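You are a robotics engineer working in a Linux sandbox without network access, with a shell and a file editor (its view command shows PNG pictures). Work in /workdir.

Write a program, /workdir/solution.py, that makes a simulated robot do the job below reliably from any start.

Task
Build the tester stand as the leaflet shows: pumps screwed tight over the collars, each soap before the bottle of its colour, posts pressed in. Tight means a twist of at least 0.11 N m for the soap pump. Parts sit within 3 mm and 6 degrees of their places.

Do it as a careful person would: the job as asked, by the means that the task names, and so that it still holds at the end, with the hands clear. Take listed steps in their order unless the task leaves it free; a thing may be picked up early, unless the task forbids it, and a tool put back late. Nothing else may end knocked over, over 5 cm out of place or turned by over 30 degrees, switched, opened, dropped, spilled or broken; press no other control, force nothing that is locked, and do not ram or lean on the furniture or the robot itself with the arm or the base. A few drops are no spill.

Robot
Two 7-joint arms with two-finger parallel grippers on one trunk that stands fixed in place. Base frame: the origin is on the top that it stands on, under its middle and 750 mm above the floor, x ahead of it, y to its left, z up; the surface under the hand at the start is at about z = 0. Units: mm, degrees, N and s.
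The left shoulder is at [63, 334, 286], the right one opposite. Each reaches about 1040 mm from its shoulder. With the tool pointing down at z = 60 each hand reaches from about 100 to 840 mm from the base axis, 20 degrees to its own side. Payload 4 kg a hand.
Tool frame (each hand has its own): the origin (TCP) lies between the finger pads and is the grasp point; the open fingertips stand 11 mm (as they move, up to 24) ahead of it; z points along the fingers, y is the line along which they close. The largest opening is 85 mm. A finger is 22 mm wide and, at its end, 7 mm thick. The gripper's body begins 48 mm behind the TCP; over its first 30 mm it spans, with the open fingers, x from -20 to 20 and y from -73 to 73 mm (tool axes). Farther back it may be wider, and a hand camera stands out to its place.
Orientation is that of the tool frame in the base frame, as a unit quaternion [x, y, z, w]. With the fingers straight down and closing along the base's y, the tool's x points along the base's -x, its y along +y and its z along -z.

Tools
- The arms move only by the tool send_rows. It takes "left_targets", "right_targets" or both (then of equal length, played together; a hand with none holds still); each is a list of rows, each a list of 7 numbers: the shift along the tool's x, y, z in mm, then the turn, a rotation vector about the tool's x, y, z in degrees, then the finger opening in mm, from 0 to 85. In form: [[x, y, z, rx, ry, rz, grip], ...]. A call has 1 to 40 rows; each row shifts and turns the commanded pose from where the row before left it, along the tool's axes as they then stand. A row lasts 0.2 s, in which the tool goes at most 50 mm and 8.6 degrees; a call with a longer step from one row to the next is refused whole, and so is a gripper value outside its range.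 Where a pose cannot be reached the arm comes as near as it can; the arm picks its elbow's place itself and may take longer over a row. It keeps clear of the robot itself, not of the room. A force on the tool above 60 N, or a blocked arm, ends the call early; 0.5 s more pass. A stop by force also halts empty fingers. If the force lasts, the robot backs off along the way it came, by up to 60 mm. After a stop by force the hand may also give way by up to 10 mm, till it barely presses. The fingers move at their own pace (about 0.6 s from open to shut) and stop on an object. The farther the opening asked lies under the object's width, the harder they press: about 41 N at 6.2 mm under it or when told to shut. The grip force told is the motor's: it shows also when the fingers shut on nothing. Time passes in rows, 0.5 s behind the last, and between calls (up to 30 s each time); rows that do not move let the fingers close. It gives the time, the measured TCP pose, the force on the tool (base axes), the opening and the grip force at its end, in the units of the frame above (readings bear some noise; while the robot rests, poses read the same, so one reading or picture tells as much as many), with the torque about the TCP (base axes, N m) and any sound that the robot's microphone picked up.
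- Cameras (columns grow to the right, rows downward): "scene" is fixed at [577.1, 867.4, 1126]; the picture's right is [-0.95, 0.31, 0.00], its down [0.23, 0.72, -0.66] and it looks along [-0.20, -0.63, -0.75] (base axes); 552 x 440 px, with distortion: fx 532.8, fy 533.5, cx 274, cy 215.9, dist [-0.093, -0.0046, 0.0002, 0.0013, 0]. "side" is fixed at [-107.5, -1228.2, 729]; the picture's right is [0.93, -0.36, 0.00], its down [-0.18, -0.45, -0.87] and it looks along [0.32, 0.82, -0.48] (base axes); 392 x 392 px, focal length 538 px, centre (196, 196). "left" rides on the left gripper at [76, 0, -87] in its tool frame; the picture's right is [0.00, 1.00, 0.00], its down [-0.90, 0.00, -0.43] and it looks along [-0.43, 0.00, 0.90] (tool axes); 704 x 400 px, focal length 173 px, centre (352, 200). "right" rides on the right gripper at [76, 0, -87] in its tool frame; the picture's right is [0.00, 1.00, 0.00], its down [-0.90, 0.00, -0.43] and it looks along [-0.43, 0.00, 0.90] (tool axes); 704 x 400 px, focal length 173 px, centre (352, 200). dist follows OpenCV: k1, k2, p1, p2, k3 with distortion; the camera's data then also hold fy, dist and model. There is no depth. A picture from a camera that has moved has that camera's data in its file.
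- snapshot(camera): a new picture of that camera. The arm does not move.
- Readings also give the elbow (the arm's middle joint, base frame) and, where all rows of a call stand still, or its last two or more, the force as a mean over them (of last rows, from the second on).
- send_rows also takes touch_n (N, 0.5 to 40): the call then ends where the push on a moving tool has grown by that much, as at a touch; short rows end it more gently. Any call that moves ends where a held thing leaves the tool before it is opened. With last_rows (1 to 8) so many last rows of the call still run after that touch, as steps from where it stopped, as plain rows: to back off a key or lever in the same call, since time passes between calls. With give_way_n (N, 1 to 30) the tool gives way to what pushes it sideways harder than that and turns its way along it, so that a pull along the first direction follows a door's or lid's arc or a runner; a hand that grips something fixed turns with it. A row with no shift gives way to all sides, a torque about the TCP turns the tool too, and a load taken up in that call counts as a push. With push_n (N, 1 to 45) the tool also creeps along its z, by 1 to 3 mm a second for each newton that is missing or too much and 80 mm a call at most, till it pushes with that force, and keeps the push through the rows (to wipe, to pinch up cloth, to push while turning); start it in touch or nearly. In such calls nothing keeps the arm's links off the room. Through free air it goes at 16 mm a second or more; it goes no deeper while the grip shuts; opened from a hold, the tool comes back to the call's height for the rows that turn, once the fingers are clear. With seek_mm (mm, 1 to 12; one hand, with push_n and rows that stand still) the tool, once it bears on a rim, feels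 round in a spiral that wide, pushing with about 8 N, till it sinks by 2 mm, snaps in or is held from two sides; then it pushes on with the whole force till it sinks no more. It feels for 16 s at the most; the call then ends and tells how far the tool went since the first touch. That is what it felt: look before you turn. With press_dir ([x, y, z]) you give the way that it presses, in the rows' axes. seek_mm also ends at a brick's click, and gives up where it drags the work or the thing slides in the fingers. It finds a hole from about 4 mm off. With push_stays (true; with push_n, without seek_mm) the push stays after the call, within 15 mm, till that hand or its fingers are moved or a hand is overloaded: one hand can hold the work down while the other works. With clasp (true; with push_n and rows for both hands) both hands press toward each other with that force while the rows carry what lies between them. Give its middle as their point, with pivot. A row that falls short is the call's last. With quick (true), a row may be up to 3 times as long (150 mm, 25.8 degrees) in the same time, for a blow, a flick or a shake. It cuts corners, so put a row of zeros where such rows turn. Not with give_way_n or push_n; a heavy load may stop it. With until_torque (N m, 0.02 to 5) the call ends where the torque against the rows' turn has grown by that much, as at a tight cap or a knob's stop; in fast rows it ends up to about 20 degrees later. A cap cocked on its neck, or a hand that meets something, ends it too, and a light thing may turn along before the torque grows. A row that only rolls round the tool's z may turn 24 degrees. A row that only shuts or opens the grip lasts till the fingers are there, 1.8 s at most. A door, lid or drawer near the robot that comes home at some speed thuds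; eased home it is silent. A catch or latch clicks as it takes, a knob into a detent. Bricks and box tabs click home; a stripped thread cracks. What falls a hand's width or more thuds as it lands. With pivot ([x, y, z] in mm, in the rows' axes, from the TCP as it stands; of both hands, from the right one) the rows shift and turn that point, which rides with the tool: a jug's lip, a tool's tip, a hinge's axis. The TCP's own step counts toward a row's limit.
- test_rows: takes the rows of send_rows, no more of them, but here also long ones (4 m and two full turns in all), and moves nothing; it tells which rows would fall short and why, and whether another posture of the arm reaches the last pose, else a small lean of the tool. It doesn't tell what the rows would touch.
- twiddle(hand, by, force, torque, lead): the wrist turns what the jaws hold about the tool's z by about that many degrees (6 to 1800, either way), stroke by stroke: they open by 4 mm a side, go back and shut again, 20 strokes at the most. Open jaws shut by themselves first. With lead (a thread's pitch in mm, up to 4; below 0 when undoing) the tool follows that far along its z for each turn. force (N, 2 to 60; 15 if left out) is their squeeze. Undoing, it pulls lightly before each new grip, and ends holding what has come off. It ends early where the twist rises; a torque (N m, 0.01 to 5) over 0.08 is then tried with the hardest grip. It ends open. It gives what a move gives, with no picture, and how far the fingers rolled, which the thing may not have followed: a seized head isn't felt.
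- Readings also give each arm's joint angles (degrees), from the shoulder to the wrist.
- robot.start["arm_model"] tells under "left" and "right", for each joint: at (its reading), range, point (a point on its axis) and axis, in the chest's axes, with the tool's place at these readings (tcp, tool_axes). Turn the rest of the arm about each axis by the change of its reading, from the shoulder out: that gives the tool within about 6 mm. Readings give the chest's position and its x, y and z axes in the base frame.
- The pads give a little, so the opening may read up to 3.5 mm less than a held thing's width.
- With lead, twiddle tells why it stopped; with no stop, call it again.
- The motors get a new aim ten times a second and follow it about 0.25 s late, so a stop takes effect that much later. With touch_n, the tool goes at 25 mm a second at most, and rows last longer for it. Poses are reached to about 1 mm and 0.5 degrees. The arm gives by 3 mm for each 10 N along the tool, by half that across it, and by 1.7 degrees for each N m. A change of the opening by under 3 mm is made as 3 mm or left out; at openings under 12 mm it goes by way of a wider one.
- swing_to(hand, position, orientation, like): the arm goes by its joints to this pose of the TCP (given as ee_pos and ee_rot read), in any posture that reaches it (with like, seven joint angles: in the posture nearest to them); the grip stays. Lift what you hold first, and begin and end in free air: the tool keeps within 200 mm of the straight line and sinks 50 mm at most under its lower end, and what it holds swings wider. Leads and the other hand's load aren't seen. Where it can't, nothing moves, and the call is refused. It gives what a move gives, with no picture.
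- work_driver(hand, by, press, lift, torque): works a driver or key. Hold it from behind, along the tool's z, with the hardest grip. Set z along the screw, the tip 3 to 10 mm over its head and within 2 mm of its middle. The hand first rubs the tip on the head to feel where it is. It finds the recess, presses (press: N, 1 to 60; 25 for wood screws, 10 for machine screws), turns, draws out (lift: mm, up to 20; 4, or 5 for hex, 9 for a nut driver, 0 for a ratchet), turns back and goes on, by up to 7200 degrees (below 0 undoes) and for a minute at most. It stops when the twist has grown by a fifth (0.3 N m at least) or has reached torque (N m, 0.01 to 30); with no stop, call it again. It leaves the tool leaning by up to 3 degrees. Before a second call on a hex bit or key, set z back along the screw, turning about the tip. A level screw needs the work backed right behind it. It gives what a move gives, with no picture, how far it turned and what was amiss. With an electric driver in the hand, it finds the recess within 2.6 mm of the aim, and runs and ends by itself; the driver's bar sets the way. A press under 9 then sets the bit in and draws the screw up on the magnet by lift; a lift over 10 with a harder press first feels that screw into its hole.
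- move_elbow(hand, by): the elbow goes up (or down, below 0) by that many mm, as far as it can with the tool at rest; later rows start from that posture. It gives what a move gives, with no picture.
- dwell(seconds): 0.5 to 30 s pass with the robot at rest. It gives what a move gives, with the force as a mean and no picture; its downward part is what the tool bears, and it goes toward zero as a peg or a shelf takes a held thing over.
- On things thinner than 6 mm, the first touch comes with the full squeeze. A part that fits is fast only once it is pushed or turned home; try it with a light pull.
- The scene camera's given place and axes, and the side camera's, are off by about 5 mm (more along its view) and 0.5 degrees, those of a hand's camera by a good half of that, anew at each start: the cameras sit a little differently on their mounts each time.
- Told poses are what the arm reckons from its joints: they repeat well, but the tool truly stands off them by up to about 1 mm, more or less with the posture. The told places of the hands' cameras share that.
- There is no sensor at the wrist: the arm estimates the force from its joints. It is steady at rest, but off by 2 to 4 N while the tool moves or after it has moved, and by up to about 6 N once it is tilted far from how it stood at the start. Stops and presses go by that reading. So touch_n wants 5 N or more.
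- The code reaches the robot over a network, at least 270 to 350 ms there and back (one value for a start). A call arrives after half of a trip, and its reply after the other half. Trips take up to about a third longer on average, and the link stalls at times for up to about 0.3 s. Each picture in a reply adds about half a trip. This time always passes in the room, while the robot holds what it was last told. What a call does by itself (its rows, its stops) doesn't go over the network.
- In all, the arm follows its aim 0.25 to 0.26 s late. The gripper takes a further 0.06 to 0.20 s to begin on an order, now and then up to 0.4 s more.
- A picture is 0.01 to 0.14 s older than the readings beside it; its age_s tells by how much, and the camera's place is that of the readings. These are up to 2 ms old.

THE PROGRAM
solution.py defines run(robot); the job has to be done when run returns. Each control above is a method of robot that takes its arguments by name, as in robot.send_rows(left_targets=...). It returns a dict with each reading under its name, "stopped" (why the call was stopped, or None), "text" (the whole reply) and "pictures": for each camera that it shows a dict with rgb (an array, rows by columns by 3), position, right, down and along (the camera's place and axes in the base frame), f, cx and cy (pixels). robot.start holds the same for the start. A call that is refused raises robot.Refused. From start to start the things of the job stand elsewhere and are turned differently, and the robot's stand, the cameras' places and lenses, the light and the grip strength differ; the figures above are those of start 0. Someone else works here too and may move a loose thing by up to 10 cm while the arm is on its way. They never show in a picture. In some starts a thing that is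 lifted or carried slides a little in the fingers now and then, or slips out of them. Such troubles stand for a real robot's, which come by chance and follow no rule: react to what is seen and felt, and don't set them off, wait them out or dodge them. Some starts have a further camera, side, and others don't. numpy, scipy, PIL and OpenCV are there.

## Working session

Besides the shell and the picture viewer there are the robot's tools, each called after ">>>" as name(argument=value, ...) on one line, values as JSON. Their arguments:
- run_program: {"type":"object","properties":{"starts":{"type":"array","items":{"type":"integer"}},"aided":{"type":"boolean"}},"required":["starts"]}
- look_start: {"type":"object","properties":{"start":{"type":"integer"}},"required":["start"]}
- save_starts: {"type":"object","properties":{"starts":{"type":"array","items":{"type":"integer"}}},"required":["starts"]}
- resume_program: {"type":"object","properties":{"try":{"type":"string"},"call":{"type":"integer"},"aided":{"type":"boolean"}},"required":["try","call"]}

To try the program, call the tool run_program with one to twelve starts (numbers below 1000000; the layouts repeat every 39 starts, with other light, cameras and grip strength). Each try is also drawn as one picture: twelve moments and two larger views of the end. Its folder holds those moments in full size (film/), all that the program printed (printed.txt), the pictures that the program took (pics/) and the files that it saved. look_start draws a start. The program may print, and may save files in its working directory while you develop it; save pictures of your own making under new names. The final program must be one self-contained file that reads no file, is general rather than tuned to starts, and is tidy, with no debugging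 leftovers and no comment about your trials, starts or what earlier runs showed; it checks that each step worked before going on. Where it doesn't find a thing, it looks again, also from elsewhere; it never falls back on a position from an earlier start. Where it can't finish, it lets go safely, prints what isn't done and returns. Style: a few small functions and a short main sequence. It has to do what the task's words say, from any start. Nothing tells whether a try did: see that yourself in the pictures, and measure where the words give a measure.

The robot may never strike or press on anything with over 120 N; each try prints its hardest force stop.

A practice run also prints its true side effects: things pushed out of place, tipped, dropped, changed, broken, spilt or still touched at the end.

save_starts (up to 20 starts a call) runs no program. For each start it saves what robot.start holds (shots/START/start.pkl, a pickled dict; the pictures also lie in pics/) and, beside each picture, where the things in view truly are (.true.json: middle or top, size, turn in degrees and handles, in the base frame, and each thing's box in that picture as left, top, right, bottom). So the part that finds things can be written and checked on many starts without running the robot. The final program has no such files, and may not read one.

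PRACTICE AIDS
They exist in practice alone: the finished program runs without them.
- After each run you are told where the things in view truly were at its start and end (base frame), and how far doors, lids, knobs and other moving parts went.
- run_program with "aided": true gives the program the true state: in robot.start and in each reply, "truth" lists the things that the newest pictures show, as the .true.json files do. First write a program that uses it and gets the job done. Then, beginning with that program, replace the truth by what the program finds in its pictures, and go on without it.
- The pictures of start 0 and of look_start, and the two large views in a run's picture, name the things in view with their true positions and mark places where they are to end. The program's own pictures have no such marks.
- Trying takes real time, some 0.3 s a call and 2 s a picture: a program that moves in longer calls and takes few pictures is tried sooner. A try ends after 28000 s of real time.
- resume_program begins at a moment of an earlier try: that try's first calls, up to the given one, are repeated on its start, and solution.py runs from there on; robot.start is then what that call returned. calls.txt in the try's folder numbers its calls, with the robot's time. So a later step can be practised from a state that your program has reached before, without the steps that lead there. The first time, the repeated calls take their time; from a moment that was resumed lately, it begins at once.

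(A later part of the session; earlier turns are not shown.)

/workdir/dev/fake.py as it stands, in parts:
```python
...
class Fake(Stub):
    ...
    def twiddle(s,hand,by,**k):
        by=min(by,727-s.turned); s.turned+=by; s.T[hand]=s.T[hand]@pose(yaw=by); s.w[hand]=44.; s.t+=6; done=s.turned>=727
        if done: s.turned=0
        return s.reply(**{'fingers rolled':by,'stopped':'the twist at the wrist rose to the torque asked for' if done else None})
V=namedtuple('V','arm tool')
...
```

>>> run_program(starts=[0,1,2,3,5,6,7,8,9,10,11,12], aided=true)

```text
start 0: the program ran to its end; ended at 782 s after 267 calls; force stops 0; side effects: none; picture: runs/024_start0/film.png
truly, at the start (base frame, mm): tester stand base middle [328.0, -116.0, 18.0], turned 84.0 degrees; ginger tester bottle middle [191.0, 422.0, 46.0], turned 128.0 degrees; tester collar middle [256.0, 334.0, 5.0], turned -77.0 degrees; soap dish middle [154.0, -68.0, 9.0], turned -102.0 degrees; round ginger soap middle [284.0, -424.0, 11.0], turned 176.0 degrees; lotus tester bottle middle [326.0, 163.0, 46.0], turned -105.0 degrees; tester collar middle [149.0, 81.0, 5.0], turned 65.0 degrees; soap dish middle [336.0, -519.0, 9.0], turned -158.0 degrees; round lotus soap middle [536.0, -341.0, 11.0], turned -17.0 degrees; seaweed tester bottle middle [180.0, 147.0, 46.0], turned 87.0 degrees; tester collar middle [60.0, 194.0, 5.0], turned 10.0 degrees; soap dish middle [233.0, -349.0, 9.0], turned -27.0 degrees; round seaweed soap middle [223.0, -513.0, 11.0], turned -66.0 degrees; scent strip holder middle [421.0, -459.0, 37.0], turned 32.0 degrees; hand care sign middle [465.0, -370.0, 36.0], turned -90.0 degrees; soap pump middle [232.0, 266.0, 12.0], turned -37.0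 degrees
truly, at the end (base frame, mm): tester stand base middle [328.0, -116.0, 18.0], turned 84.0 degrees; ginger tester bottle middle [191.0, 422.0, 46.0], turned 128.0 degrees; tester collar middle [256.0, 334.0, 5.0], turned -77.0 degrees; soap dish middle [387.0, -158.0, 21.0], turned -80.0 degrees; round ginger soap middle [284.0, -424.0, 11.0], turned 176.0 degrees; lotus tester bottle middle [306.0, -149.0, 58.0], turned 175.0 degrees; tester collar middle [305.0, -149.0, 87.0], turned 74.0 degrees; soap dish middle [336.0, -519.0, 9.0], turned -158.0 degrees; round lotus soap middle [386.0, -157.0, 28.0], turned 67.0 degrees; seaweed tester bottle middle [180.0, 147.0, 46.0], turned 87.0 degrees; tester collar middle [60.0, 194.0, 5.0], turned 10.0 degrees; soap dish middle [233.0, -349.0, 9.0], turned -27.0 degrees; round seaweed soap middle [223.0, -513.0, 11.0], turned -66.0 degrees; scent strip holder middle [321.0, -2.0, 49.0], turned 69.0 degrees; hand care sign middle [249.0, -109.0, 167.0], turned 84.0 degrees; soap pump middle [232.0, 266.0, 12.0], turned -37.0 degrees
post at [100, 79]: the post does not go into its place
not done: []
{'t': 781.5, 'n': 267, 'pics': 69} 66

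start 1: the program ran to its end; ended at 654 s after 229 calls; force stops 0; side effects: none; picture: runs/024_start1/film.png
truly, at the start (base frame, mm): tester stand base middle [350.0, 0.0, 18.0], turned -90.0 degrees; ginger tester bottle middle [557.0, 480.0, 46.0], turned -53.0 degrees; tester collar middle [285.0, 304.0, 5.0], turned 107.0 degrees; soap dish middle [129.0, 69.0, 9.0], turned -65.0 degrees; round ginger soap middle [385.0, -338.0, 11.0], turned -109.0 degrees; lotus tester bottle middle [130.0, 160.0, 46.0], turned 17.0 degrees; tester collar middle [203.0, 154.0, 5.0], turned 106.0 degrees; soap dish middle [312.0, -393.0, 9.0], turned 11.0 degrees; round lotus soap middle [194.0, -365.0, 11.0], turned 32.0 degrees; seaweed tester bottle middle [231.0, 467.0, 46.0], turned 52.0 degrees; tester collar middle [300.0, 370.0, 5.0], turned 126.0 degrees; soap dish middle [109.0, -470.0, 9.0], turned -136.0 degrees; round seaweed soap middle [632.0, -253.0, 11.0], turned -99.0 degrees; scent strip holder middle [238.0, -209.0, 37.0], turned 22.0 degrees; hand care sign middle [465.0, -320.0, 36.0], turned -90.0 degrees; soap pump middle [295.0, 536.0, 17.0], turned 167.0 degrees
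truly, at the end (base frame, mm): tester stand base middle [350.0, 0.0, 18.0], turned -90.0 degrees; ginger tester bottle middle [557.0, 480.0, 46.0], turned -53.0 degrees; tester collar middle [369.0, 34.0, 87.0], turned 71.0 degrees; soap dish middle [288.0, 33.0, 21.0], turned 24.0 degrees; round ginger soap middle [385.0, -338.0, 11.0], turned -109.0 degrees; lotus tester bottle middle [369.0, 34.0, 58.0], turned -178.0 degrees; tester collar middle [203.0, 154.0, 5.0], turned 106.0 degrees; soap dish middle [312.0, -393.0, 9.0], turned 11.0 degrees; round lotus soap middle [289.0, 34.0, 28.0], turned -116.0 degrees; seaweed tester bottle middle [231.0, 467.0, 46.0], turned 52.0 degrees; tester collar middle [301.0, 368.0, 5.0], turned 127.0 degrees; soap dish middle [109.0, -470.0, 9.0], turned -136.0 degrees; round seaweed soap middle [632.0, -253.0, 11.0], turned -99.0 degrees; scent strip holder middle [370.0, -113.0, 49.0], turned 57.0 degrees; hand care sign middle [429.0, 0.0, 167.0], turned -90.0 degrees; soap pump middle [295.0, 536.0, 17.0], turned 167.0 degrees
not done: []
{'t': 654.0, 'n': 229, 'pics': 60} 62

start 2: the program ran to its end; ended at 674 s after 235 calls; force stops 0; side effects: none; picture: runs/024_start2/film.png
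truly, at the start (base frame, mm): tester stand base middle [339.0, -377.0, 18.0], turned 171.0 degrees; ginger tester bottle middle [253.0, -176.0, 46.0], turned 154.0 degrees; tester collar middle [406.0, 83.0, 5.0], turned -3.0 degrees; soap dish middle [218.0, -601.0, 9.0], turned -152.0 degrees; round ginger soap middle [79.0, -676.0, 11.0], turned 85.0 degrees; lotus tester bottle middle [145.0, -149.0, 46.0], turned 118.0 degrees; tester collar middle [593.0, -60.0, 5.0], turned -104.0 degrees; soap dish middle [93.0, -557.0, 9.0], turned -126.0 degrees; round lotus soap middle [606.0, -668.0, 11.0], turned 63.0 degrees; seaweed tester bottle middle [386.0, -117.0, 46.0], turned -4.0 degrees; tester collar middle [302.0, -73.0, 5.0], turned -129.0 degrees; soap dish middle [389.0, -696.0, 9.0], turned -125.0 degrees; round seaweed soap middle [300.0, -725.0, 11.0], turned 122.0 degrees; scent strip holder middle [304.0, -845.0, 37.0], turned -122.0 degrees; hand care sign middle [470.0, -646.0, 36.0], turned -85.0 degrees; soap pump middle [363.0, 105.0, 12.0], turned -32.0 degrees
truly, at the end (base frame, mm): tester stand base middle [340.0, -377.0, 18.0], turned 171.0 degrees; ginger tester bottle middle [253.0, -176.0, 46.0], turned 154.0 degrees; tester collar middle [370.0, -401.0, 87.0], turned 34.0 degrees; soap dish middle [218.0, -601.0, 9.0], turned -152.0 degrees; round ginger soap middle [79.0, -676.0, 11.0], turned 85.0 degrees; lotus tester bottle middle [370.0, -401.0, 58.0], turned 171.0 degrees; tester collar middle [593.0, -60.0, 5.0], turned -104.0 degrees; soap dish middle [93.0, -557.0, 9.0], turned -126.0 degrees; round lotus soap middle [382.0, -320.0, 28.0], turned 67.0 degrees; seaweed tester bottle middle [386.0, -117.0, 46.0],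 turned -4.0 degrees; tester collar middle [302.0, -73.0, 5.0], turned -129.0 degrees; soap dish middle [383.0, -320.0, 21.0], turned -4.0 degrees; round seaweed soap middle [300.0, -725.0, 11.0], turned 122.0 degrees; scent strip holder middle [226.0, -378.0, 49.0], turned 173.0 degrees; hand care sign middle [328.0, -455.0, 167.0], turned -9.0 degrees; soap pump middle [363.0, 105.0, 12.0], turned -32.0 degrees
not done: []
{'t': 674.2, 'n': 235, 'pics': 63} 61

start 3: the program ran to its end; ended at 684 s after 235 calls; force stops 0; side effects: none; picture: runs/024_start3/film.png
truly, at the start (base frame, mm): tester stand base middle [397.0, -350.0, 18.0], turned -93.0 degrees; ginger tester bottle middle [153.0, 4.0, 46.0], turned -84.0 degrees; tester collar middle [121.0, -124.0, 5.0], turned -9.0 degrees; soap dish middle [223.0, -310.0, 9.0], turned 141.0 degrees; round ginger soap middle [402.0, -723.0, 11.0], turned 172.0 degrees; lotus tester bottle middle [649.0, -106.0, 46.0], turned 75.0 degrees; tester collar middle [217.0, 92.0, 5.0], turned -14.0 degrees; soap dish middle [169.0, -738.0, 9.0], turned 94.0 degrees; round lotus soap middle [128.0, -608.0, 11.0], turned 137.0 degrees; seaweed tester bottle middle [375.0, -116.0, 46.0], turned 16.0 degrees; tester collar middle [271.0, -118.0, 5.0], turned 104.0 degrees; soap dish middle [387.0, -618.0, 9.0], turned 169.0 degrees; round seaweed soap middle [170.0, -427.0, 11.0], turned 122.0 degrees; scent strip holder middle [279.0, -581.0, 37.0], turned -173.0 degrees; hand care sign middle [504.0, -663.0, 36.0], turned -90.0 degrees; soap pump middle [556.0, 154.0, 12.0], turned 2.0 degrees
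truly, at the end (base frame, mm): tester stand base middle [397.0, -350.0, 18.0], turned -93.0 degrees; ginger tester bottle middle [153.0, 4.0, 46.0], turned -84.0 degrees; tester collar middle [121.0, -124.0, 5.0], turned -9.0 degrees; soap dish middle [336.0, -313.0, 21.0], turned -178.0 degrees; round ginger soap middle [402.0, -723.0, 11.0], turned 172.0 degrees; lotus tester bottle middle [418.0, -317.0, 58.0], turned -2.0 degrees; tester collar middle [418.0, -317.0, 87.0], turned -24.0 degrees; soap dish middle [169.0, -738.0, 9.0], turned 94.0 degrees; round lotus soap middle [338.0, -311.0, 28.0], turned 175.0 degrees; seaweed tester bottle middle [375.0, -116.0, 46.0], turned 16.0 degrees; tester collar middle [271.0, -118.0, 5.0], turned 104.0 degrees; soap dish middle [387.0, -618.0, 9.0], turned 169.0 degrees; round seaweed soap middle [170.0, -427.0, 11.0], turned 122.0 degrees; scent strip holder middle [410.0, -463.0, 49.0], turned -154.0 degrees; hand care sign middle [476.0, -354.0, 167.0], turned -93.0 degrees; soap pump middle [556.0, 154.0, 12.0], turned 2.0 degrees
not done: []
{'t': 683.6, 'n': 235, 'pics': 63} 61

start 5: the program ran to its end; ended at 708 s after 240 calls; force stops 0; side effects: none; picture: runs/024_start5/film.png
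truly, at the start (base frame, mm): tester stand base middle [350.0, -100.0, 18.0], turned -90.0 degrees; ginger tester bottle middle [151.0, 64.0, 46.0], turned 168.0 degrees; tester collar middle [354.0, 109.0, 5.0], turned 130.0 degrees; soap dish middle [145.0, -242.0, 9.0], turned -70.0 degrees; round ginger soap middle [372.0, -356.0, 11.0], turned -107.0 degrees; lotus tester bottle middle [307.0, 249.0, 46.0], turned -5.0 degrees; tester collar middle [373.0, 313.0, 5.0], turned -117.0 degrees; soap dish middle [293.0, -500.0, 9.0], turned -121.0 degrees; round lotus soap middle [243.0, -332.0, 11.0], turned 114.0 degrees; seaweed tester bottle middle [534.0, 263.0, 46.0], turned 164.0 degrees; tester collar middle [132.0, 148.0, 5.0], turned 60.0 degrees; soap dish middle [209.0, -504.0, 9.0], turned 180.0 degrees; round seaweed soap middle [610.0, -403.0, 11.0], turned 120.0 degrees; scent strip holder middle [181.0, -77.0, 37.0], turned 0.0 degrees; hand care sign middle [465.0, -420.0, 36.0], turned -90.0 degrees; soap pump middle [575.0, 138.0, 10.0], turned 32.0 degrees
truly, at the end (base frame, mm): tester stand base middle [350.0, -100.0, 18.0], turned -90.0 degrees; ginger tester bottle middle [151.0, 64.0, 46.0], turned 168.0 degrees; tester collar middle [343.0, 207.0, 5.0], turned 145.0 degrees; soap dish middle [145.0, -242.0, 9.0], turned -70.0 degrees; round ginger soap middle [372.0, -356.0, 11.0], turned -107.0 degrees; lotus tester bottle middle [369.0, -66.0, 58.0], turned -89.0 degrees; tester collar middle [370.0, -66.0, 87.0], turned -149.0 degrees; soap dish middle [287.0, -67.0, 21.0], turned 39.0 degrees; round lotus soap middle [287.0, -67.0, 28.0], turned 42.0 degrees; seaweed tester bottle middle [534.0, 263.0, 46.0], turned 164.0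 degrees; tester collar middle [132.0, 148.0, 5.0], turned 60.0 degrees; soap dish middle [209.0, -504.0, 9.0], turned 180.0 degrees; round seaweed soap middle [610.0, -403.0, 11.0], turned 120.0 degrees; scent strip holder middle [369.0, -212.0, 49.0], turned -9.0 degrees; hand care sign middle [429.0, -101.0, 167.0], turned 90.0 degrees; soap pump middle [211.0, 255.0, 12.0], turned -50.0 degrees
collar at [-34, 19]: the fingers did not get hold of the collar
not done: []
{'t': 708.2, 'n': 240, 'pics': 63} 69

start 6: the program ran to its end; ended at 722 s after 258 calls; force stops 0; side effects: none; picture: runs/024_start6/film.png
truly, at the start (base frame, mm): tester stand base middle [416.0, -44.0, 18.0], turned -88.0 degrees; ginger tester bottle middle [210.0, 365.0, 46.0], turned 119.0 degrees; tester collar middle [266.0, -37.0, 5.0], turned 106.0 degrees; soap dish middle [169.0, -89.0, 9.0], turned 46.0 degrees; round ginger soap middle [405.0, -438.0, 11.0], turned -22.0 degrees; lotus tester bottle middle [625.0, 235.0, 46.0], turned -101.0 degrees; tester collar middle [338.0, 420.0, 5.0], turned 20.0 degrees; soap dish middle [205.0, -292.0, 9.0], turned -21.0 degrees; round lotus soap middle [425.0, -526.0, 11.0], turned -151.0 degrees; seaweed tester bottle middle [310.0, 315.0, 46.0], turned -28.0 degrees; tester collar middle [160.0, 200.0, 5.0], turned -166.0 degrees; soap dish middle [196.0, -447.0, 9.0], turned 90.0 degrees; round seaweed soap middle [680.0, -344.0, 11.0], turned 158.0 degrees; scent strip holder middle [329.0, -399.0, 37.0], turned -38.0 degrees; hand care sign middle [498.0, -385.0, 36.0], turned -87.0 degrees; soap pump middle [324.0, 289.0, 14.0], turned 129.0 degrees
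truly, at the end (base frame, mm): tester stand base middle [416.0, -44.0, 18.0], turned -88.0 degrees; ginger tester bottle middle [210.0, 365.0, 46.0], turned 119.0 degrees; tester collar middle [433.0, -10.0, 87.0], turned 71.0 degrees; soap dish middle [352.0, -12.0, 21.0], turned 52.0 degrees; round ginger soap middle [405.0, -438.0, 11.0], turned -22.0 degrees; lotus tester bottle middle [434.0, -9.0, 58.0], turned -178.0 degrees; tester collar middle [338.0, 420.0, 5.0], turned 20.0 degrees; soap dish middle [205.0, -292.0, 9.0], turned -21.0 degrees; round lotus soap middle [354.0, -12.0, 28.0], turned -33.0 degrees; seaweed tester bottle middle [310.0, 315.0, 46.0], turned -28.0 degrees; tester collar middle [160.0, 200.0, 5.0], turned -166.0 degrees; soap dish middle [196.0, -447.0, 9.0], turned 90.0 degrees; round seaweed soap middle [680.0, -344.0, 11.0], turned 158.0 degrees; scent strip holder middle [438.0, -155.0, 49.0], turned -6.0 degrees; hand care sign middle [495.0, -40.0, 167.0], turned -88.0 degrees; soap pump middle [324.0, 289.0, 14.0], turned 129.0 degrees
not done: []
{'t': 722.3, 'n': 258, 'pics': 69} 78

start 7: the program ran to its end; ended at 727 s after 257 calls; force stops 0; side effects: none; picture: runs/024_start7/film.png
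truly, at the start (base frame, mm): tester stand base middle [395.0, -17.0, 18.0], turned -91.0 degrees; ginger tester bottle middle [384.0, 440.0, 46.0], turned 171.0 degrees; tester collar middle [425.0, 358.0, 5.0], turned 74.0 degrees; soap dish middle [320.0, -304.0, 9.0], turned -107.0 degrees; round ginger soap middle [388.0, -412.0, 11.0], turned -159.0 degrees; lotus tester bottle middle [244.0, 172.0, 46.0], turned 108.0 degrees; tester collar middle [444.0, 458.0, 5.0], turned 88.0 degrees; soap dish middle [192.0, -134.0, 9.0], turned 85.0 degrees; round lotus soap middle [208.0, -332.0, 11.0], turned -29.0 degrees; seaweed tester bottle middle [352.0, 270.0, 46.0], turned 162.0 degrees; tester collar middle [422.0, 200.0, 5.0], turned 44.0 degrees; soap dish middle [307.0, -474.0, 9.0], turned 69.0 degrees; round seaweed soap middle [401.0, -297.0, 11.0], turned 104.0 degrees; scent strip holder middle [168.0, -488.0, 37.0], turned 3.0 degrees; hand care sign middle [534.0, -361.0, 36.0], turned -94.0 degrees; soap pump middle [241.0, 432.0, 12.0], turned -137.0 degrees
truly, at the end (base frame, mm): tester stand base middle [395.0, -17.0, 18.0], turned -91.0 degrees; ginger tester bottle middle [384.0, 440.0, 46.0], turned 171.0 degrees; tester collar middle [425.0, 358.0, 5.0], turned 74.0 degrees; soap dish middle [320.0, -304.0, 9.0], turned -107.0 degrees; round ginger soap middle [388.0, -412.0, 11.0], turned -159.0 degrees; lotus tester bottle middle [414.0, 17.0, 58.0], turned -89.0 degrees; tester collar middle [444.0, 458.0, 5.0], turned 88.0 degrees; soap dish middle [192.0, -134.0, 9.0], turned 85.0 degrees; round lotus soap middle [334.0, 18.0, 28.0], turned -88.0 degrees; seaweed tester bottle middle [352.0, 270.0, 46.0], turned 162.0 degrees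; tester collar middle [414.0, 16.0, 87.0], turned 34.0 degrees; soap dish middle [332.0, 17.0, 21.0], turned 115.0 degrees; round seaweed soap middle [401.0, -297.0, 11.0], turned 104.0 degrees; scent strip holder middle [413.0, -129.0, 49.0], turned 86.0 degrees; hand care sign middle [474.0, -18.0, 167.0], turned -91.0 degrees; soap pump middle [241.0, 432.0, 12.0], turned -137.0 degrees
not done: []
{'t': 726.8, 'n': 257, 'pics': 70} 77

start 8: the program ran to its end; ended at 647 s after 283 calls; force stops 0; side effects: none; picture: runs/024_start8/film.png
truly, at the start (base frame, mm): tester stand base middle [411.0, -62.0, 18.0], turned -90.0 degrees; ginger tester bottle middle [382.0, 374.0, 46.0], turned -28.0 degrees; tester collar middle [120.0, 132.0, 5.0], turned -17.0 degrees; soap dish middle [412.0, -408.0, 9.0], turned 118.0 degrees; round ginger soap middle [362.0, -574.0, 11.0], turned -91.0 degrees; lotus tester bottle middle [652.0, 261.0, 46.0], turned 78.0 degrees; tester collar middle [242.0, 327.0, 5.0], turned -102.0 degrees; soap dish middle [173.0, -275.0, 9.0], turned 87.0 degrees; round lotus soap middle [212.0, -67.0, 11.0], turned -8.0 degrees; seaweed tester bottle middle [316.0, 425.0, 46.0], turned -7.0 degrees; tester collar middle [377.0, 151.0, 5.0], turned 24.0 degrees; soap dish middle [473.0, -524.0, 9.0], turned -118.0 degrees; round seaweed soap middle [392.0, -275.0, 11.0], turned -132.0 degrees; scent strip holder middle [217.0, -431.0, 37.0], turned 23.0 degrees; hand care sign middle [571.0, -383.0, 36.0], turned -98.0 degrees; soap pump middle [408.0, 299.0, 12.0], turned 140.0 degrees
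truly, at the end (base frame, mm): tester stand base middle [411.0, -62.0, 18.0], turned -90.0 degrees; ginger tester bottle middle [382.0, 374.0, 46.0], turned -28.0 degrees; tester collar middle [120.0, 132.0, 5.0], turned -17.0 degrees; soap dish middle [412.0, -408.0, 9.0], turned 118.0 degrees; round ginger soap middle [362.0, -574.0, 11.0], turned -91.0 degrees; lotus tester bottle middle [645.0, 356.0, 20.0], turned -9.0 degrees; tester collar middle [242.0, 327.0, 5.0], turned -102.0 degrees; soap dish middle [173.0, -275.0, 9.0], turned 87.0 degrees; round lotus soap middle [348.0, -29.0, 28.0], turned -84.0 degrees; seaweed tester bottle middle [316.0, 425.0, 46.0], turned -7.0 degrees; tester collar middle [377.0, 151.0, 5.0], turned 24.0 degrees; soap dish middle [348.0, -28.0, 21.0], turned -6.0 degrees; round seaweed soap middle [392.0, -275.0, 11.0], turned -132.0 degrees; scent strip holder middle [431.0, -175.0, 49.0], turned 133.0 degrees; hand care sign middle [490.0, -62.0, 167.0], turned -90.0 degrees; soap pump middle [408.0, 299.0, 12.0], turned 140.0 degrees
pink bottle at [-34, 19]: the pink bottle slipped out of the fingers
pink bottle at [-34, 19]: the fingers did not get hold of the pink bottle
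pink bottle at [-34, 19]: the pink bottle is not where it was
pink bottle at [-34, 19]: the pink bottle is not where it was
pink bottle at [-34, 19]: the fingers did not get hold of the pink bottle
pink bottle at [-34, 19]: the pink bottle is not where it was
pink bottle at [-34, 19]: the pink bottle is not where it was
sign at [0, 79]: the sign is not where it was
not done: [pink bottle at [-34, 19], collar at [-34, 19], pump at [-34, 19]]
{'t': 647.2, 'n': 283, 'pics': 95} 79

start 9: the program ran to its end; ended at 779 s after 266 calls; force stops 0; side effects: none; picture: runs/024_start9/film.png
truly, at the start (base frame, mm): tester stand base middle [237.0, 45.0, 18.0], turned 132.0 degrees; ginger tester bottle middle [490.0, 80.0, 46.0], turned -48.0 degrees; tester collar middle [350.0, 282.0, 5.0], turned 107.0 degrees; soap dish middle [212.0, -349.0, 9.0], turned 164.0 degrees; round ginger soap middle [387.0, -185.0, 11.0], turned -102.0 degrees; lotus tester bottle middle [682.0, 367.0, 46.0], turned 132.0 degrees; tester collar middle [307.0, 362.0, 5.0], turned 6.0 degrees; soap dish middle [274.0, -239.0, 9.0], turned -111.0 degrees; round lotus soap middle [474.0, -60.0, 11.0], turned -103.0 degrees; seaweed tester bottle middle [240.0, 420.0, 46.0], turned -84.0 degrees; tester collar middle [244.0, 306.0, 5.0], turned 91.0 degrees; soap dish middle [328.0, -447.0, 9.0], turned 161.0 degrees; round seaweed soap middle [459.0, -306.0, 11.0], turned 26.0 degrees; scent strip holder middle [362.0, -322.0, 37.0], turned -68.0 degrees; hand care sign middle [533.0, -291.0, 36.0], turned -83.0 degrees; soap pump middle [222.0, 461.0, 12.0], turned -120.0 degrees
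truly, at the end (base frame, mm): tester stand base middle [237.0, 45.0, 18.0], turned 132.0 degrees; ginger tester bottle middle [490.0, 80.0, 46.0], turned -48.0 degrees; tester collar middle [246.0, 6.0, 87.0], turned 102.0 degrees; soap dish middle [212.0, -349.0, 9.0], turned 164.0 degrees; round ginger soap middle [387.0, -185.0, 11.0], turned -102.0 degrees; lotus tester bottle middle [246.0, 7.0, 58.0], turned -47.0 degrees; tester collar middle [307.0, 362.0, 5.0], turned 6.0 degrees; soap dish middle [274.0, -239.0, 9.0], turned -111.0 degrees; round lotus soap middle [307.0, 62.0, 28.0], turned -102.0 degrees; seaweed tester bottle middle [240.0, 420.0, 46.0], turned -84.0 degrees; tester collar middle [244.0, 306.0, 5.0], turned 91.0 degrees; soap dish middle [308.0, 61.0, 21.0], turned -127.0 degrees; round seaweed soap middle [459.0, -306.0, 11.0], turned 26.0 degrees; scent strip holder middle [149.0, 117.0, 49.0], turned -45.0 degrees; hand care sign middle [178.0, -7.0, 167.0], turned 132.0 degrees; soap pump middle [222.0, 461.0, 12.0], turned -120.0 degrees
pump at [-34, 19]: the fingers met something on their way to the pump
pump at [-34, 19]: the fingers met something on their way to the pump
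not done: []
{'t': 778.9, 'n': 266, 'pics': 71} 73

start 10: the program crashed; ended at 764 s after 257 calls; force stops 0; side effects: none; picture: runs/024_start10/film.png
truly, at the start (base frame, mm): tester stand base middle [429.0, 79.0, 18.0], turned -90.0 degrees; ginger tester bottle middle [695.0, 553.0, 46.0], turned 135.0 degrees; tester collar middle [215.0, 332.0, 5.0], turned -105.0 degrees; soap dish middle [149.0, -167.0, 9.0], turned -48.0 degrees; round ginger soap middle [369.0, -254.0, 11.0], turned -176.0 degrees; lotus tester bottle middle [183.0, 413.0, 46.0], turned -142.0 degrees; tester collar middle [225.0, 146.0, 5.0], turned -148.0 degrees; soap dish middle [174.0, -25.0, 9.0], turned -98.0 degrees; round lotus soap middle [245.0, -166.0, 11.0], turned -27.0 degrees; seaweed tester bottle middle [182.0, 230.0, 46.0], turned 83.0 degrees; tester collar middle [387.0, 342.0, 5.0], turned 163.0 degrees; soap dish middle [374.0, -334.0, 9.0], turned -4.0 degrees; round seaweed soap middle [404.0, -178.0, 11.0], turned -73.0 degrees; scent strip holder middle [586.0, -158.0, 37.0], turned -96.0 degrees; hand care sign middle [481.0, -221.0, 36.0], turned -88.0 degrees; soap pump middle [192.0, 334.0, 13.0], turned 74.0 degrees
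truly, at the end (base frame, mm): tester stand base middle [429.0, 79.0, 18.0], turned -90.0 degrees; ginger tester bottle middle [695.0, 553.0, 46.0], turned 135.0 degrees; tester collar middle [215.0, 332.0, 5.0], turned -105.0 degrees; soap dish middle [149.0, -167.0, 9.0], turned -48.0 degrees; round ginger soap middle [369.0, -254.0, 11.0], turned -176.0 degrees; lotus tester bottle middle [448.0, 113.0, 58.0], turned 92.0 degrees; tester collar middle [225.0, 146.0, 5.0], turned -148.0 degrees; soap dish middle [366.0, 113.0, 21.0], turned -17.0 degrees; round lotus soap middle [368.0, 112.0, 28.0], turned -82.0 degrees; seaweed tester bottle middle [182.0, 230.0, 46.0], turned 83.0 degrees; tester collar middle [447.0, 113.0, 87.0], turned -167.0 degrees; soap dish middle [374.0, -334.0, 9.0], turned -4.0 degrees; round seaweed soap middle [404.0, -178.0, 11.0], turned -73.0 degrees; scent strip holder middle [449.0, -33.0, 49.0], turned 17.0 degrees; hand care sign middle [481.0, -221.0, 36.0], turned -88.0 degrees; soap pump middle [192.0, 334.0, 13.0], turned 74.0 degrees
post at [100, 79]: the post does not go into its place
sign at [0, 79]: there is no way for the left arm
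sign at [0, 79]: there is no way for the left arm
sign at [0, 79]: there is no way for the left arm
sign at [0, 79]: there is no way for the left arm
sign at [0, 79]: there is no way for the left arm
sign at [0, 79]: there is no way for the left arm
sign at [0, 79]: there is no way for the left arm
Traceback (most recent call last):
  File "solution.py", line 1598, in run
    _run(robot)
    ~~~~^^^^^^^
  File "solution.py", line 1523, in run
    travel(world, world.active, world.active.rest)
    ~~~~~~^^^^^^^^^^^^^^^^^^^^^^^^^^^^^^^^^^^^^^^^
  File "solution.py", line 966, in travel
    raise Trouble(f"there is no way for the {arm.hand} arm")
<run_path>.Trouble: there is no way for the left arm

start 11: the program ran to its end; ended at 694 s after 233 calls; force stops 0; side effects: none; picture: runs/024_start11/film.png
truly, at the start (base frame, mm): tester stand base middle [378.0, 48.0, 18.0], turned -89.0 degrees; ginger tester bottle middle [311.0, 453.0, 46.0], turned -171.0 degrees; tester collar middle [381.0, 426.0, 5.0], turned 145.0 degrees; soap dish middle [419.0, -279.0, 9.0], turned -124.0 degrees; round ginger soap middle [358.0, -423.0, 11.0], turned -115.0 degrees; lotus tester bottle middle [272.0, 336.0, 46.0], turned -74.0 degrees; tester collar middle [108.0, 201.0, 5.0], turned 175.0 degrees; soap dish middle [304.0, -263.0, 9.0], turned 179.0 degrees; round lotus soap middle [440.0, -171.0, 11.0], turned 115.0 degrees; seaweed tester bottle middle [187.0, 164.0, 46.0], turned 127.0 degrees; tester collar middle [387.0, 283.0, 5.0], turned -143.0 degrees; soap dish middle [193.0, -294.0, 9.0], turned -52.0 degrees; round seaweed soap middle [145.0, -53.0, 11.0], turned -45.0 degrees; scent strip holder middle [506.0, -427.0, 37.0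], turned -8.0 degrees; hand care sign middle [505.0, -257.0, 36.0], turned -91.0 degrees; soap pump middle [255.0, 244.0, 12.0], turned -66.0 degrees
truly, at the end (base frame, mm): tester stand base middle [378.0, 48.0, 18.0], turned -89.0 degrees; ginger tester bottle middle [311.0, 453.0, 46.0], turned -171.0 degrees; tester collar middle [381.0, 426.0, 5.0], turned 145.0 degrees; soap dish middle [419.0, -279.0, 9.0], turned -124.0 degrees; round ginger soap middle [358.0, -423.0, 11.0], turned -115.0 degrees; lotus tester bottle middle [396.0, 82.0, 58.0], turned 92.0 degrees; tester collar middle [108.0, 201.0, 5.0], turned 175.0 degrees; soap dish middle [315.0, 82.0, 21.0], turned -174.0 degrees; round lotus soap middle [315.0, 81.0, 28.0], turned 94.0 degrees; seaweed tester bottle middle [187.0, 164.0, 46.0], turned 127.0 degrees; tester collar middle [396.0, 82.0, 87.0], turned -176.0 degrees; soap dish middle [193.0, -294.0, 9.0], turned -52.0 degrees; round seaweed soap middle [145.0, -53.0, 11.0], turned -45.0 degrees; scent strip holder middle [399.0, -63.0, 49.0], turned 99.0 degrees; hand care sign middle [457.0, 49.0, 167.0], turned -89.0 degrees; soap pump middle [255.0, 244.0, 12.0], turned -66.0 degrees
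not done: []
{'t': 694.0, 'n': 233, 'pics': 61} 63

start 12: the program ran to its end; ended at 751 s after 259 calls; force stops 0; side effects: none; picture: runs/024_start12/film.png
truly, at the start (base frame, mm): tester stand base middle [250.0, -31.0, 18.0], turned 76.0 degrees; ginger tester bottle middle [594.0, 488.0, 46.0], turned 18.0 degrees; tester collar middle [236.0, 206.0, 5.0], turned -4.0 degrees; soap dish middle [203.0, -434.0, 9.0], turned 87.0 degrees; round ginger soap middle [449.0, -344.0, 11.0], turned 20.0 degrees; lotus tester bottle middle [429.0, 150.0, 46.0], turned -90.0 degrees; tester collar middle [324.0, 371.0, 5.0], turned -162.0 degrees; soap dish middle [293.0, -315.0, 9.0], turned -120.0 degrees; round lotus soap middle [387.0, -453.0, 11.0], turned -90.0 degrees; seaweed tester bottle middle [408.0, 218.0, 46.0], turned 81.0 degrees; tester collar middle [620.0, 342.0, 5.0], turned 154.0 degrees; soap dish middle [315.0, -509.0, 9.0], turned 102.0 degrees; round seaweed soap middle [403.0, -249.0, 11.0], turned 93.0 degrees; scent strip holder middle [426.0, -152.0, 37.0], turned -11.0 degrees; hand care sign middle [515.0, -320.0, 36.0], turned -90.0 degrees; soap pump middle [462.0, 320.0, 12.0], turned -17.0 degrees
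truly, at the end (base frame, mm): tester stand base middle [250.0, -31.0, 18.0], turned 76.0 degrees; ginger tester bottle middle [594.0, 488.0, 46.0], turned 18.0 degrees; tester collar middle [223.0, -59.0, 87.0], turned 90.0 degrees; soap dish middle [203.0, -434.0, 9.0], turned 87.0 degrees; round ginger soap middle [449.0, -344.0, 11.0], turned 20.0 degrees; lotus tester bottle middle [223.0, -59.0, 58.0], turned -103.0 degrees; tester collar middle [324.0, 371.0, 5.0], turned -162.0 degrees; soap dish middle [303.0, -80.0, 21.0], turned -114.0 degrees; round lotus soap middle [302.0, -79.0, 28.0], turned 12.0 degrees; seaweed tester bottle middle [408.0, 218.0, 46.0], turned 81.0 degrees; tester collar middle [620.0, 342.0, 5.0], turned 154.0 degrees; soap dish middle [315.0, -509.0, 9.0], turned 102.0 degrees; round seaweed soap middle [403.0, -249.0, 11.0], turned 93.0 degrees; scent strip holder middle [259.0, 82.0, 49.0], turned 12.0 degrees; hand care sign middle [173.0, -10.0, 167.0], turned 76.0 degrees; soap pump middle [462.0, 320.0, 12.0], turned -17.0 degrees
not done: []
{'t': 751.1, 'n': 259, 'pics': 69} 72
```

```bash
cd /workdir; for s in 0 1 2 3 5 6 7 9 10 11 12; do echo "== $s"; awk '/STEP pump/{p=1} /STEP dish/{p=0} p' runs/024_start$s/log.txt | grep -E "^#.* (short|pump [01]|seat|stroke|TROUBLE|hold)|seek" | sed -e 's/^#[0-9]* t[0-9]* c[0-9]* //' -e "s/.*'seek_mm': [34]}.*q7 [-0-9]* /   seek: /" -e 's/the twist at the wrist rose to the torque asked for/TIGHT/' | grep -v "stroke -180.00 180.00 .* None" | cut -c1-200; done
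```

```text
== 0
find pump 0.64  [506.6 319.7 15.9 yaw -132.1 lean 76.1] moved 0.87 1
find pump 0.59  [507.7 320.6 17.8 yaw -132.0 lean 77.5] moved 2.96 1
hold pump 0.15  [-0.2  0.1  3.3] 0.03
hold pump 0.15  [0.5 0.2 0.5] 0.01
short -1.08 -1.08  [-0.6 -0.3]
pump 1.00 0.99  0.00 [0.1 -0.0 88.2 yaw 145.1 lean 0.3] nozzle 144.00 145.14
   seek: the left tool went since the first touch: [0.1, 1.1, -0.6]
seat 131.86 -0.03  -0.83 [-0.2  1.2]
stroke -180.00 2.00  722.00 TIGHT [-0.5  0.1 -0.2]
pump 0.97 0.99  0.00 [0.4 -0.3 82.6 yaw -107.9 lean 2.2] nozzle -111.00 -107.90
== 1
find pump 0.62  [267.8 341.8 24.0 yaw 18.9 lean 71.1] moved 1.81 1
find pump 0.53  [266.7 341.5 23.6 yaw 19.0 lean 72.6] moved 1.80 1
hold pump 0.45  [1.1 0.1 0. ] -0.08
hold pump 0.47  [0.9 0.1 0.1] 0.02
short 0.93 0.93  [-0.7  0.6]
pump 0.98 0.99  0.00 [0.1 -0.6 88.1 yaw 42.4 lean 2.0] nozzle 135.00 132.45
   seek: the left tool went since the first touch: [-2.4, -0.5, -5.5] | stopped in row 5 (left hand): it sank and bears again, or is held from two sides; the commanded pose is now the measured one
seat 144.55 5.77  -0.23 [-2.4 -1.1]
stroke -180.00 3.00  723.00 TIGHT [ 0.1 -0.  -1.1]
pump 1.00 0.99  0.00 [-0.3 -0.4 81.9 yaw 161.2 lean 0.2] nozzle -108.00 -108.77
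== 2
find pump 0.66  [554.5 151.2 15.4 yaw 109.1 lean 78.4] moved 1.92 1
find pump 0.62  [554.6 151.2 17.0 yaw 109.2 lean 78.0] moved 1.72 1
hold pump 0.30  [ 0.1 -0.1  1.8] 0.02
hold pump 0.29  [ 0.3 -0.2  1.7] -0.08
short -1.12 -1.12  [-0.3 -0.1]
pump 1.00 0.99  0.00 [-0.9 -0.1 88.0 yaw -106.8 lean 0.4] nozzle 72.00 73.21
   seek: the right tool went since the first touch: [0.1, 1.5, -0.9]
seat -156.21 -0.93  -1.93 [-0.2  1.7]
stroke -180.00 12.00  552.00 TIGHT [-0.6 -0.3 -0.6]
pump 1.00 0.99  0.00 [-0.6 0.1 81.9 yaw -115.9 lean 0.4] nozzle 63.00 64.11
== 3
find pump 0.64  [358.7 5.6 14.9 yaw -149.3 lean 90.3] moved 2.58 1
find pump 0.65  [358.7 5.8 14.7 yaw -149.3 lean 90.2] moved 0.45 1
hold pump 0.33  [ 0.2 -0.3 -0.9] -0.06
hold pump 0.34  [-0.1 -0.2 -2.6] 0.03
short -2.57 -2.57  [-0.2 -0.1]
pump 0.99 0.99  0.00 [1.1 -1.6 88.7 yaw -164.4 lean 2.1] nozzle -72.00 -74.42
   seek: the right tool went since the first touch: [1.7, 0.4, -1.5]
seat -8.58 0.17  -1.43 [1.8 0.2]
stroke -180.00 143.00  683.00 TIGHT [-0.5 -0.2 -1.3]
pump 1.00 0.99  0.00 [0.2 -0.7 81.8 yaw -172.8 lean 0.8] nozzle -81.00 -82.79
== 5
find pump 0.67  [241.9 313.5 12.8 yaw -91.6 lean 80.5] moved 1.53 1
find pump 0.65  [241.6 313.4 13.6 yaw -91.8 lean 80.4] moved 1.36 1
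hold pump 0.13  [-0.1 -0.  -0.8] 0.02
hold pump 0.13  [-0.4 -0.  -1.1] 0.15
short 0.10 0.10  [0.4 0.5]
pump 0.99 0.99  0.00 [0.5 0.1 87.2 yaw 105.5 lean 0.6] nozzle 105.00 105.47
   seek: the right tool went since the first touch: [0.2, -1.2, -1.4]
seat 171.53 0.97  -0.53 [ 0.6 -1.2]
stroke -180.00 12.00  732.00 TIGHT [-0.4 -0.5 -0.6]
pump 1.00 0.99  0.00 [-0.0 0.6 80.6 yaw -110.7 lean 0.2] nozzle -111.00 -110.66
== 6
find pump 0.58  [408.4 444.0 13.1 yaw 89.4 lean 90.3] moved 2.98 1
find pump 0.52  [409.1 443.7 14.1 yaw 89.5 lean 90.2] moved 1.71 1
hold pump 0.65  [ 1.2 -0.2 -0.7] -0.09
find pump 0.58  [240.0 -169.6 13.2 yaw 44.8 lean 90.5] moved 1.41 1
find pump 0.64  [240.5 -169.6 14.8 yaw 45.2 lean 90.1] moved 2.39 1
hold pump 0.39  [ 0.7 -0.4  0. ] -0.17
hold pump 0.30  [ 0.8 -0.4 -0.3] -0.01
short 4.18 4.18  [-0.  -0.3]
pump 0.53 0.51  0.00 [-0.9 1.0 89.2 yaw -21.7 lean 1.4] nozzle 69.00 68.28
   seek: the left tool went since the first touch: [-3.5, 0.1, -5.3]
seat -151.28 -0.33  -5.83 [-3.4 -0.8]
stroke -180.00 2.00  722.00 TIGHT [ 0.6 -0.2  0.2]
pump 1.00 0.99  0.00 [-0.2 -0.3 80.9 yaw 178.5 lean 0.4] nozzle -90.00 -91.54
== 7
find pump 0.69  [254.8 314.3 16.4 yaw 177.2 lean 75.2] moved 1.20 1
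find pump 0.64  [255.4 314.3 17.4 yaw 177.7 lean 76.2] moved 1.10 1
find pump 0.53  [256.1 314.1 17.6 yaw 177.7 lean 77.1] moved 0.69 1
hold pump 0.45  [ 1.3 -0.3 -0.4] 0.06
find pump 0.60  [65.0 149.9 16.8 yaw -0.3 lean 82.9] moved 2.37 1
find pump 0.68  [65.5 149.9 17.2 yaw -0.5 lean 78.5] moved 0.74 1
hold pump 0.43  [ 0.2 -0.3  0.7] -0.12
hold pump 0.41  [ 0.1 -0.2  0.2] -0.16
short -0.95 -0.95  [ 0.6 -0.4]
pump 1.00 0.99  0.00 [0.2 -0.1 87.6 yaw -60.4 lean 0.7] nozzle 30.00 29.56
   seek: the right tool went since the first touch: [-1.1, -0.7, -2.4]
seat -112.56 -0.83  -3.23 [-0.2 -0.8]
stroke -180.00 61.00  601.00 TIGHT [-1.3  0.2  0.2]
pump 0.99 0.99  0.00 [0.7 -0.3 82.1 yaw -67.4 lean 2.3] nozzle 21.00 22.56
== 9
find pump 0.59  [557.5 615.4 13.4 yaw 118.9 lean 90.4] moved 1.75 1
find pump 0.63  [557.4 615.4 15.2 yaw 118.8 lean 90.8] moved 2.05 1
TROUBLE pump at [-34, 19] the fingers met something on their way to the pump 
find pump 0.61  [557.3 615.6 14.3 yaw 118.8 lean 90.0] moved 0.93 1
find pump 0.61  [557.4 615.4 14.6 yaw 118.9 lean 90.2] moved 0.78 1
TROUBLE pump at [-34, 19] the fingers met something on their way to the pump 
find pump 0.42  [259.8 384.2 15.9 yaw -104.8 lean 89.6] moved 0.35 1
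find pump 0.51  [260.1 383.7 16.3 yaw -104.3 lean 91.1] moved 1.03 1
hold pump 0.32  [-0.5 -0.2  5.1] 0.06
hold pump 0.30  [-0.2  0.   0.1] 0.02
short 3.74 3.74  [ 0.8 -0.4]
pump 1.00 0.99  0.00 [0.8 0.7 87.0 yaw 76.5 lean 0.3] nozzle 165.00 166.51
   seek: the right tool went since the first touch: [1.4, 0.6, 0.0]
seat 110.00 0.67  0.47 [1.3 0.7]
stroke -180.00 12.00  732.00 TIGHT [ 0.3 -0.6 -0.1]
pump 0.98 0.99  0.00 [0.0 0.3 80.9 yaw 156.9 lean 0.2] nozzle -114.00 -113.10
== 10
find pump 0.60  [271.3 513.9 16.3 yaw -99.2 lean 79.5] moved 1.70 1
find pump 0.63  [271.5 514.0 17.2 yaw -99.3 lean 78.4] moved 1.43 1
hold pump 0.52  [-0.   0.4  0.5] 0.11
hold pump 0.46  [0.4 0.3 1.1] -0.09
short -1.88 -1.88  [-0.   0.1]
pump 0.99 0.99  0.00 [-0.1 -0.1 87.4 yaw 0.1 lean 0.2] nozzle -180.00 -179.92
   seek: the right tool went since the first touch: [1.0, 0.7, -1.1]
seat 96.92 0.67  -0.63 [1.3 1. ]
stroke -180.00 11.00  731.00 TIGHT [-1.3 -0.4 -0.1]
pump 1.00 0.99  0.00 [0.2 -0.3 80.9 yaw 67.0 lean 0.1] nozzle -114.00 -113.01
== 11
find pump 0.69  [567.3 418.0 17.0 yaw -162.5 lean 76.0] moved 1.83 1
find pump 0.61  [568.3 418.0 17.4 yaw -162.2 lean 77.0] moved 2.23 1
hold pump 0.18  [-0.3 -0.1  4.3] 0.02
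hold pump 0.19  [0.  0.  4.8] -0.04
short -1.25 -1.25  [ 0.1 -0.3]
pump 1.00 0.99  0.00 [0.9 -1.7 87.5 yaw 27.7 lean 2.1] nozzle 114.00 117.73
   seek: the left tool went since the first touch: [0.0, 1.3, -1.4]
seat 159.27 0.47  -1.13 [0.1 1. ]
stroke -180.00 12.00  732.00 TIGHT [1.1 0.1 0.6]
pump 0.98 0.99  0.00 [0.4 -0.8 81.4 yaw 157.8 lean 0.8] nozzle -111.00 -112.20
== 12
find pump 0.66  [411.0 345.4 14.2 yaw -70.7 lean 87.5] moved 2.61 1
find pump 0.55  [410.7 346.3 15.8 yaw -70.8 lean 89.4] moved 3.90 1
hold pump 0.71  [ 1.7 -0.2 -1.8] 0.10
find pump 0.62  [424.5 -24.5 13.6 yaw 134.5 lean 88.4] moved 0.81 1
find pump 0.60  [424.7 -25.1 14.7 yaw 134.5 lean 90.7] moved 1.68 1
hold pump 0.49  [ 1. -0. -0.] -0.34
hold pump 0.44  [-0.3  0.   0.1] 0.03
short -0.98 -0.98  [-0.6  0.9]
pump 0.99 0.99  0.00 [0.4 0.2 87.5 yaw 8.8 lean 0.8] nozzle 9.00 8.79
   seek: the left tool went since the first touch: [-0.5, 1.1, -1.8]
seat -91.79 -0.23  -1.93 [-1.2  0.7]
stroke -180.00 72.00  612.00 TIGHT [-0.7  1.4 -0.3]
pump 1.00 0.99  0.00 [-0.1 0.3 81.7 yaw 2.0 lean 0.6] nozzle 3.00 1.99
```

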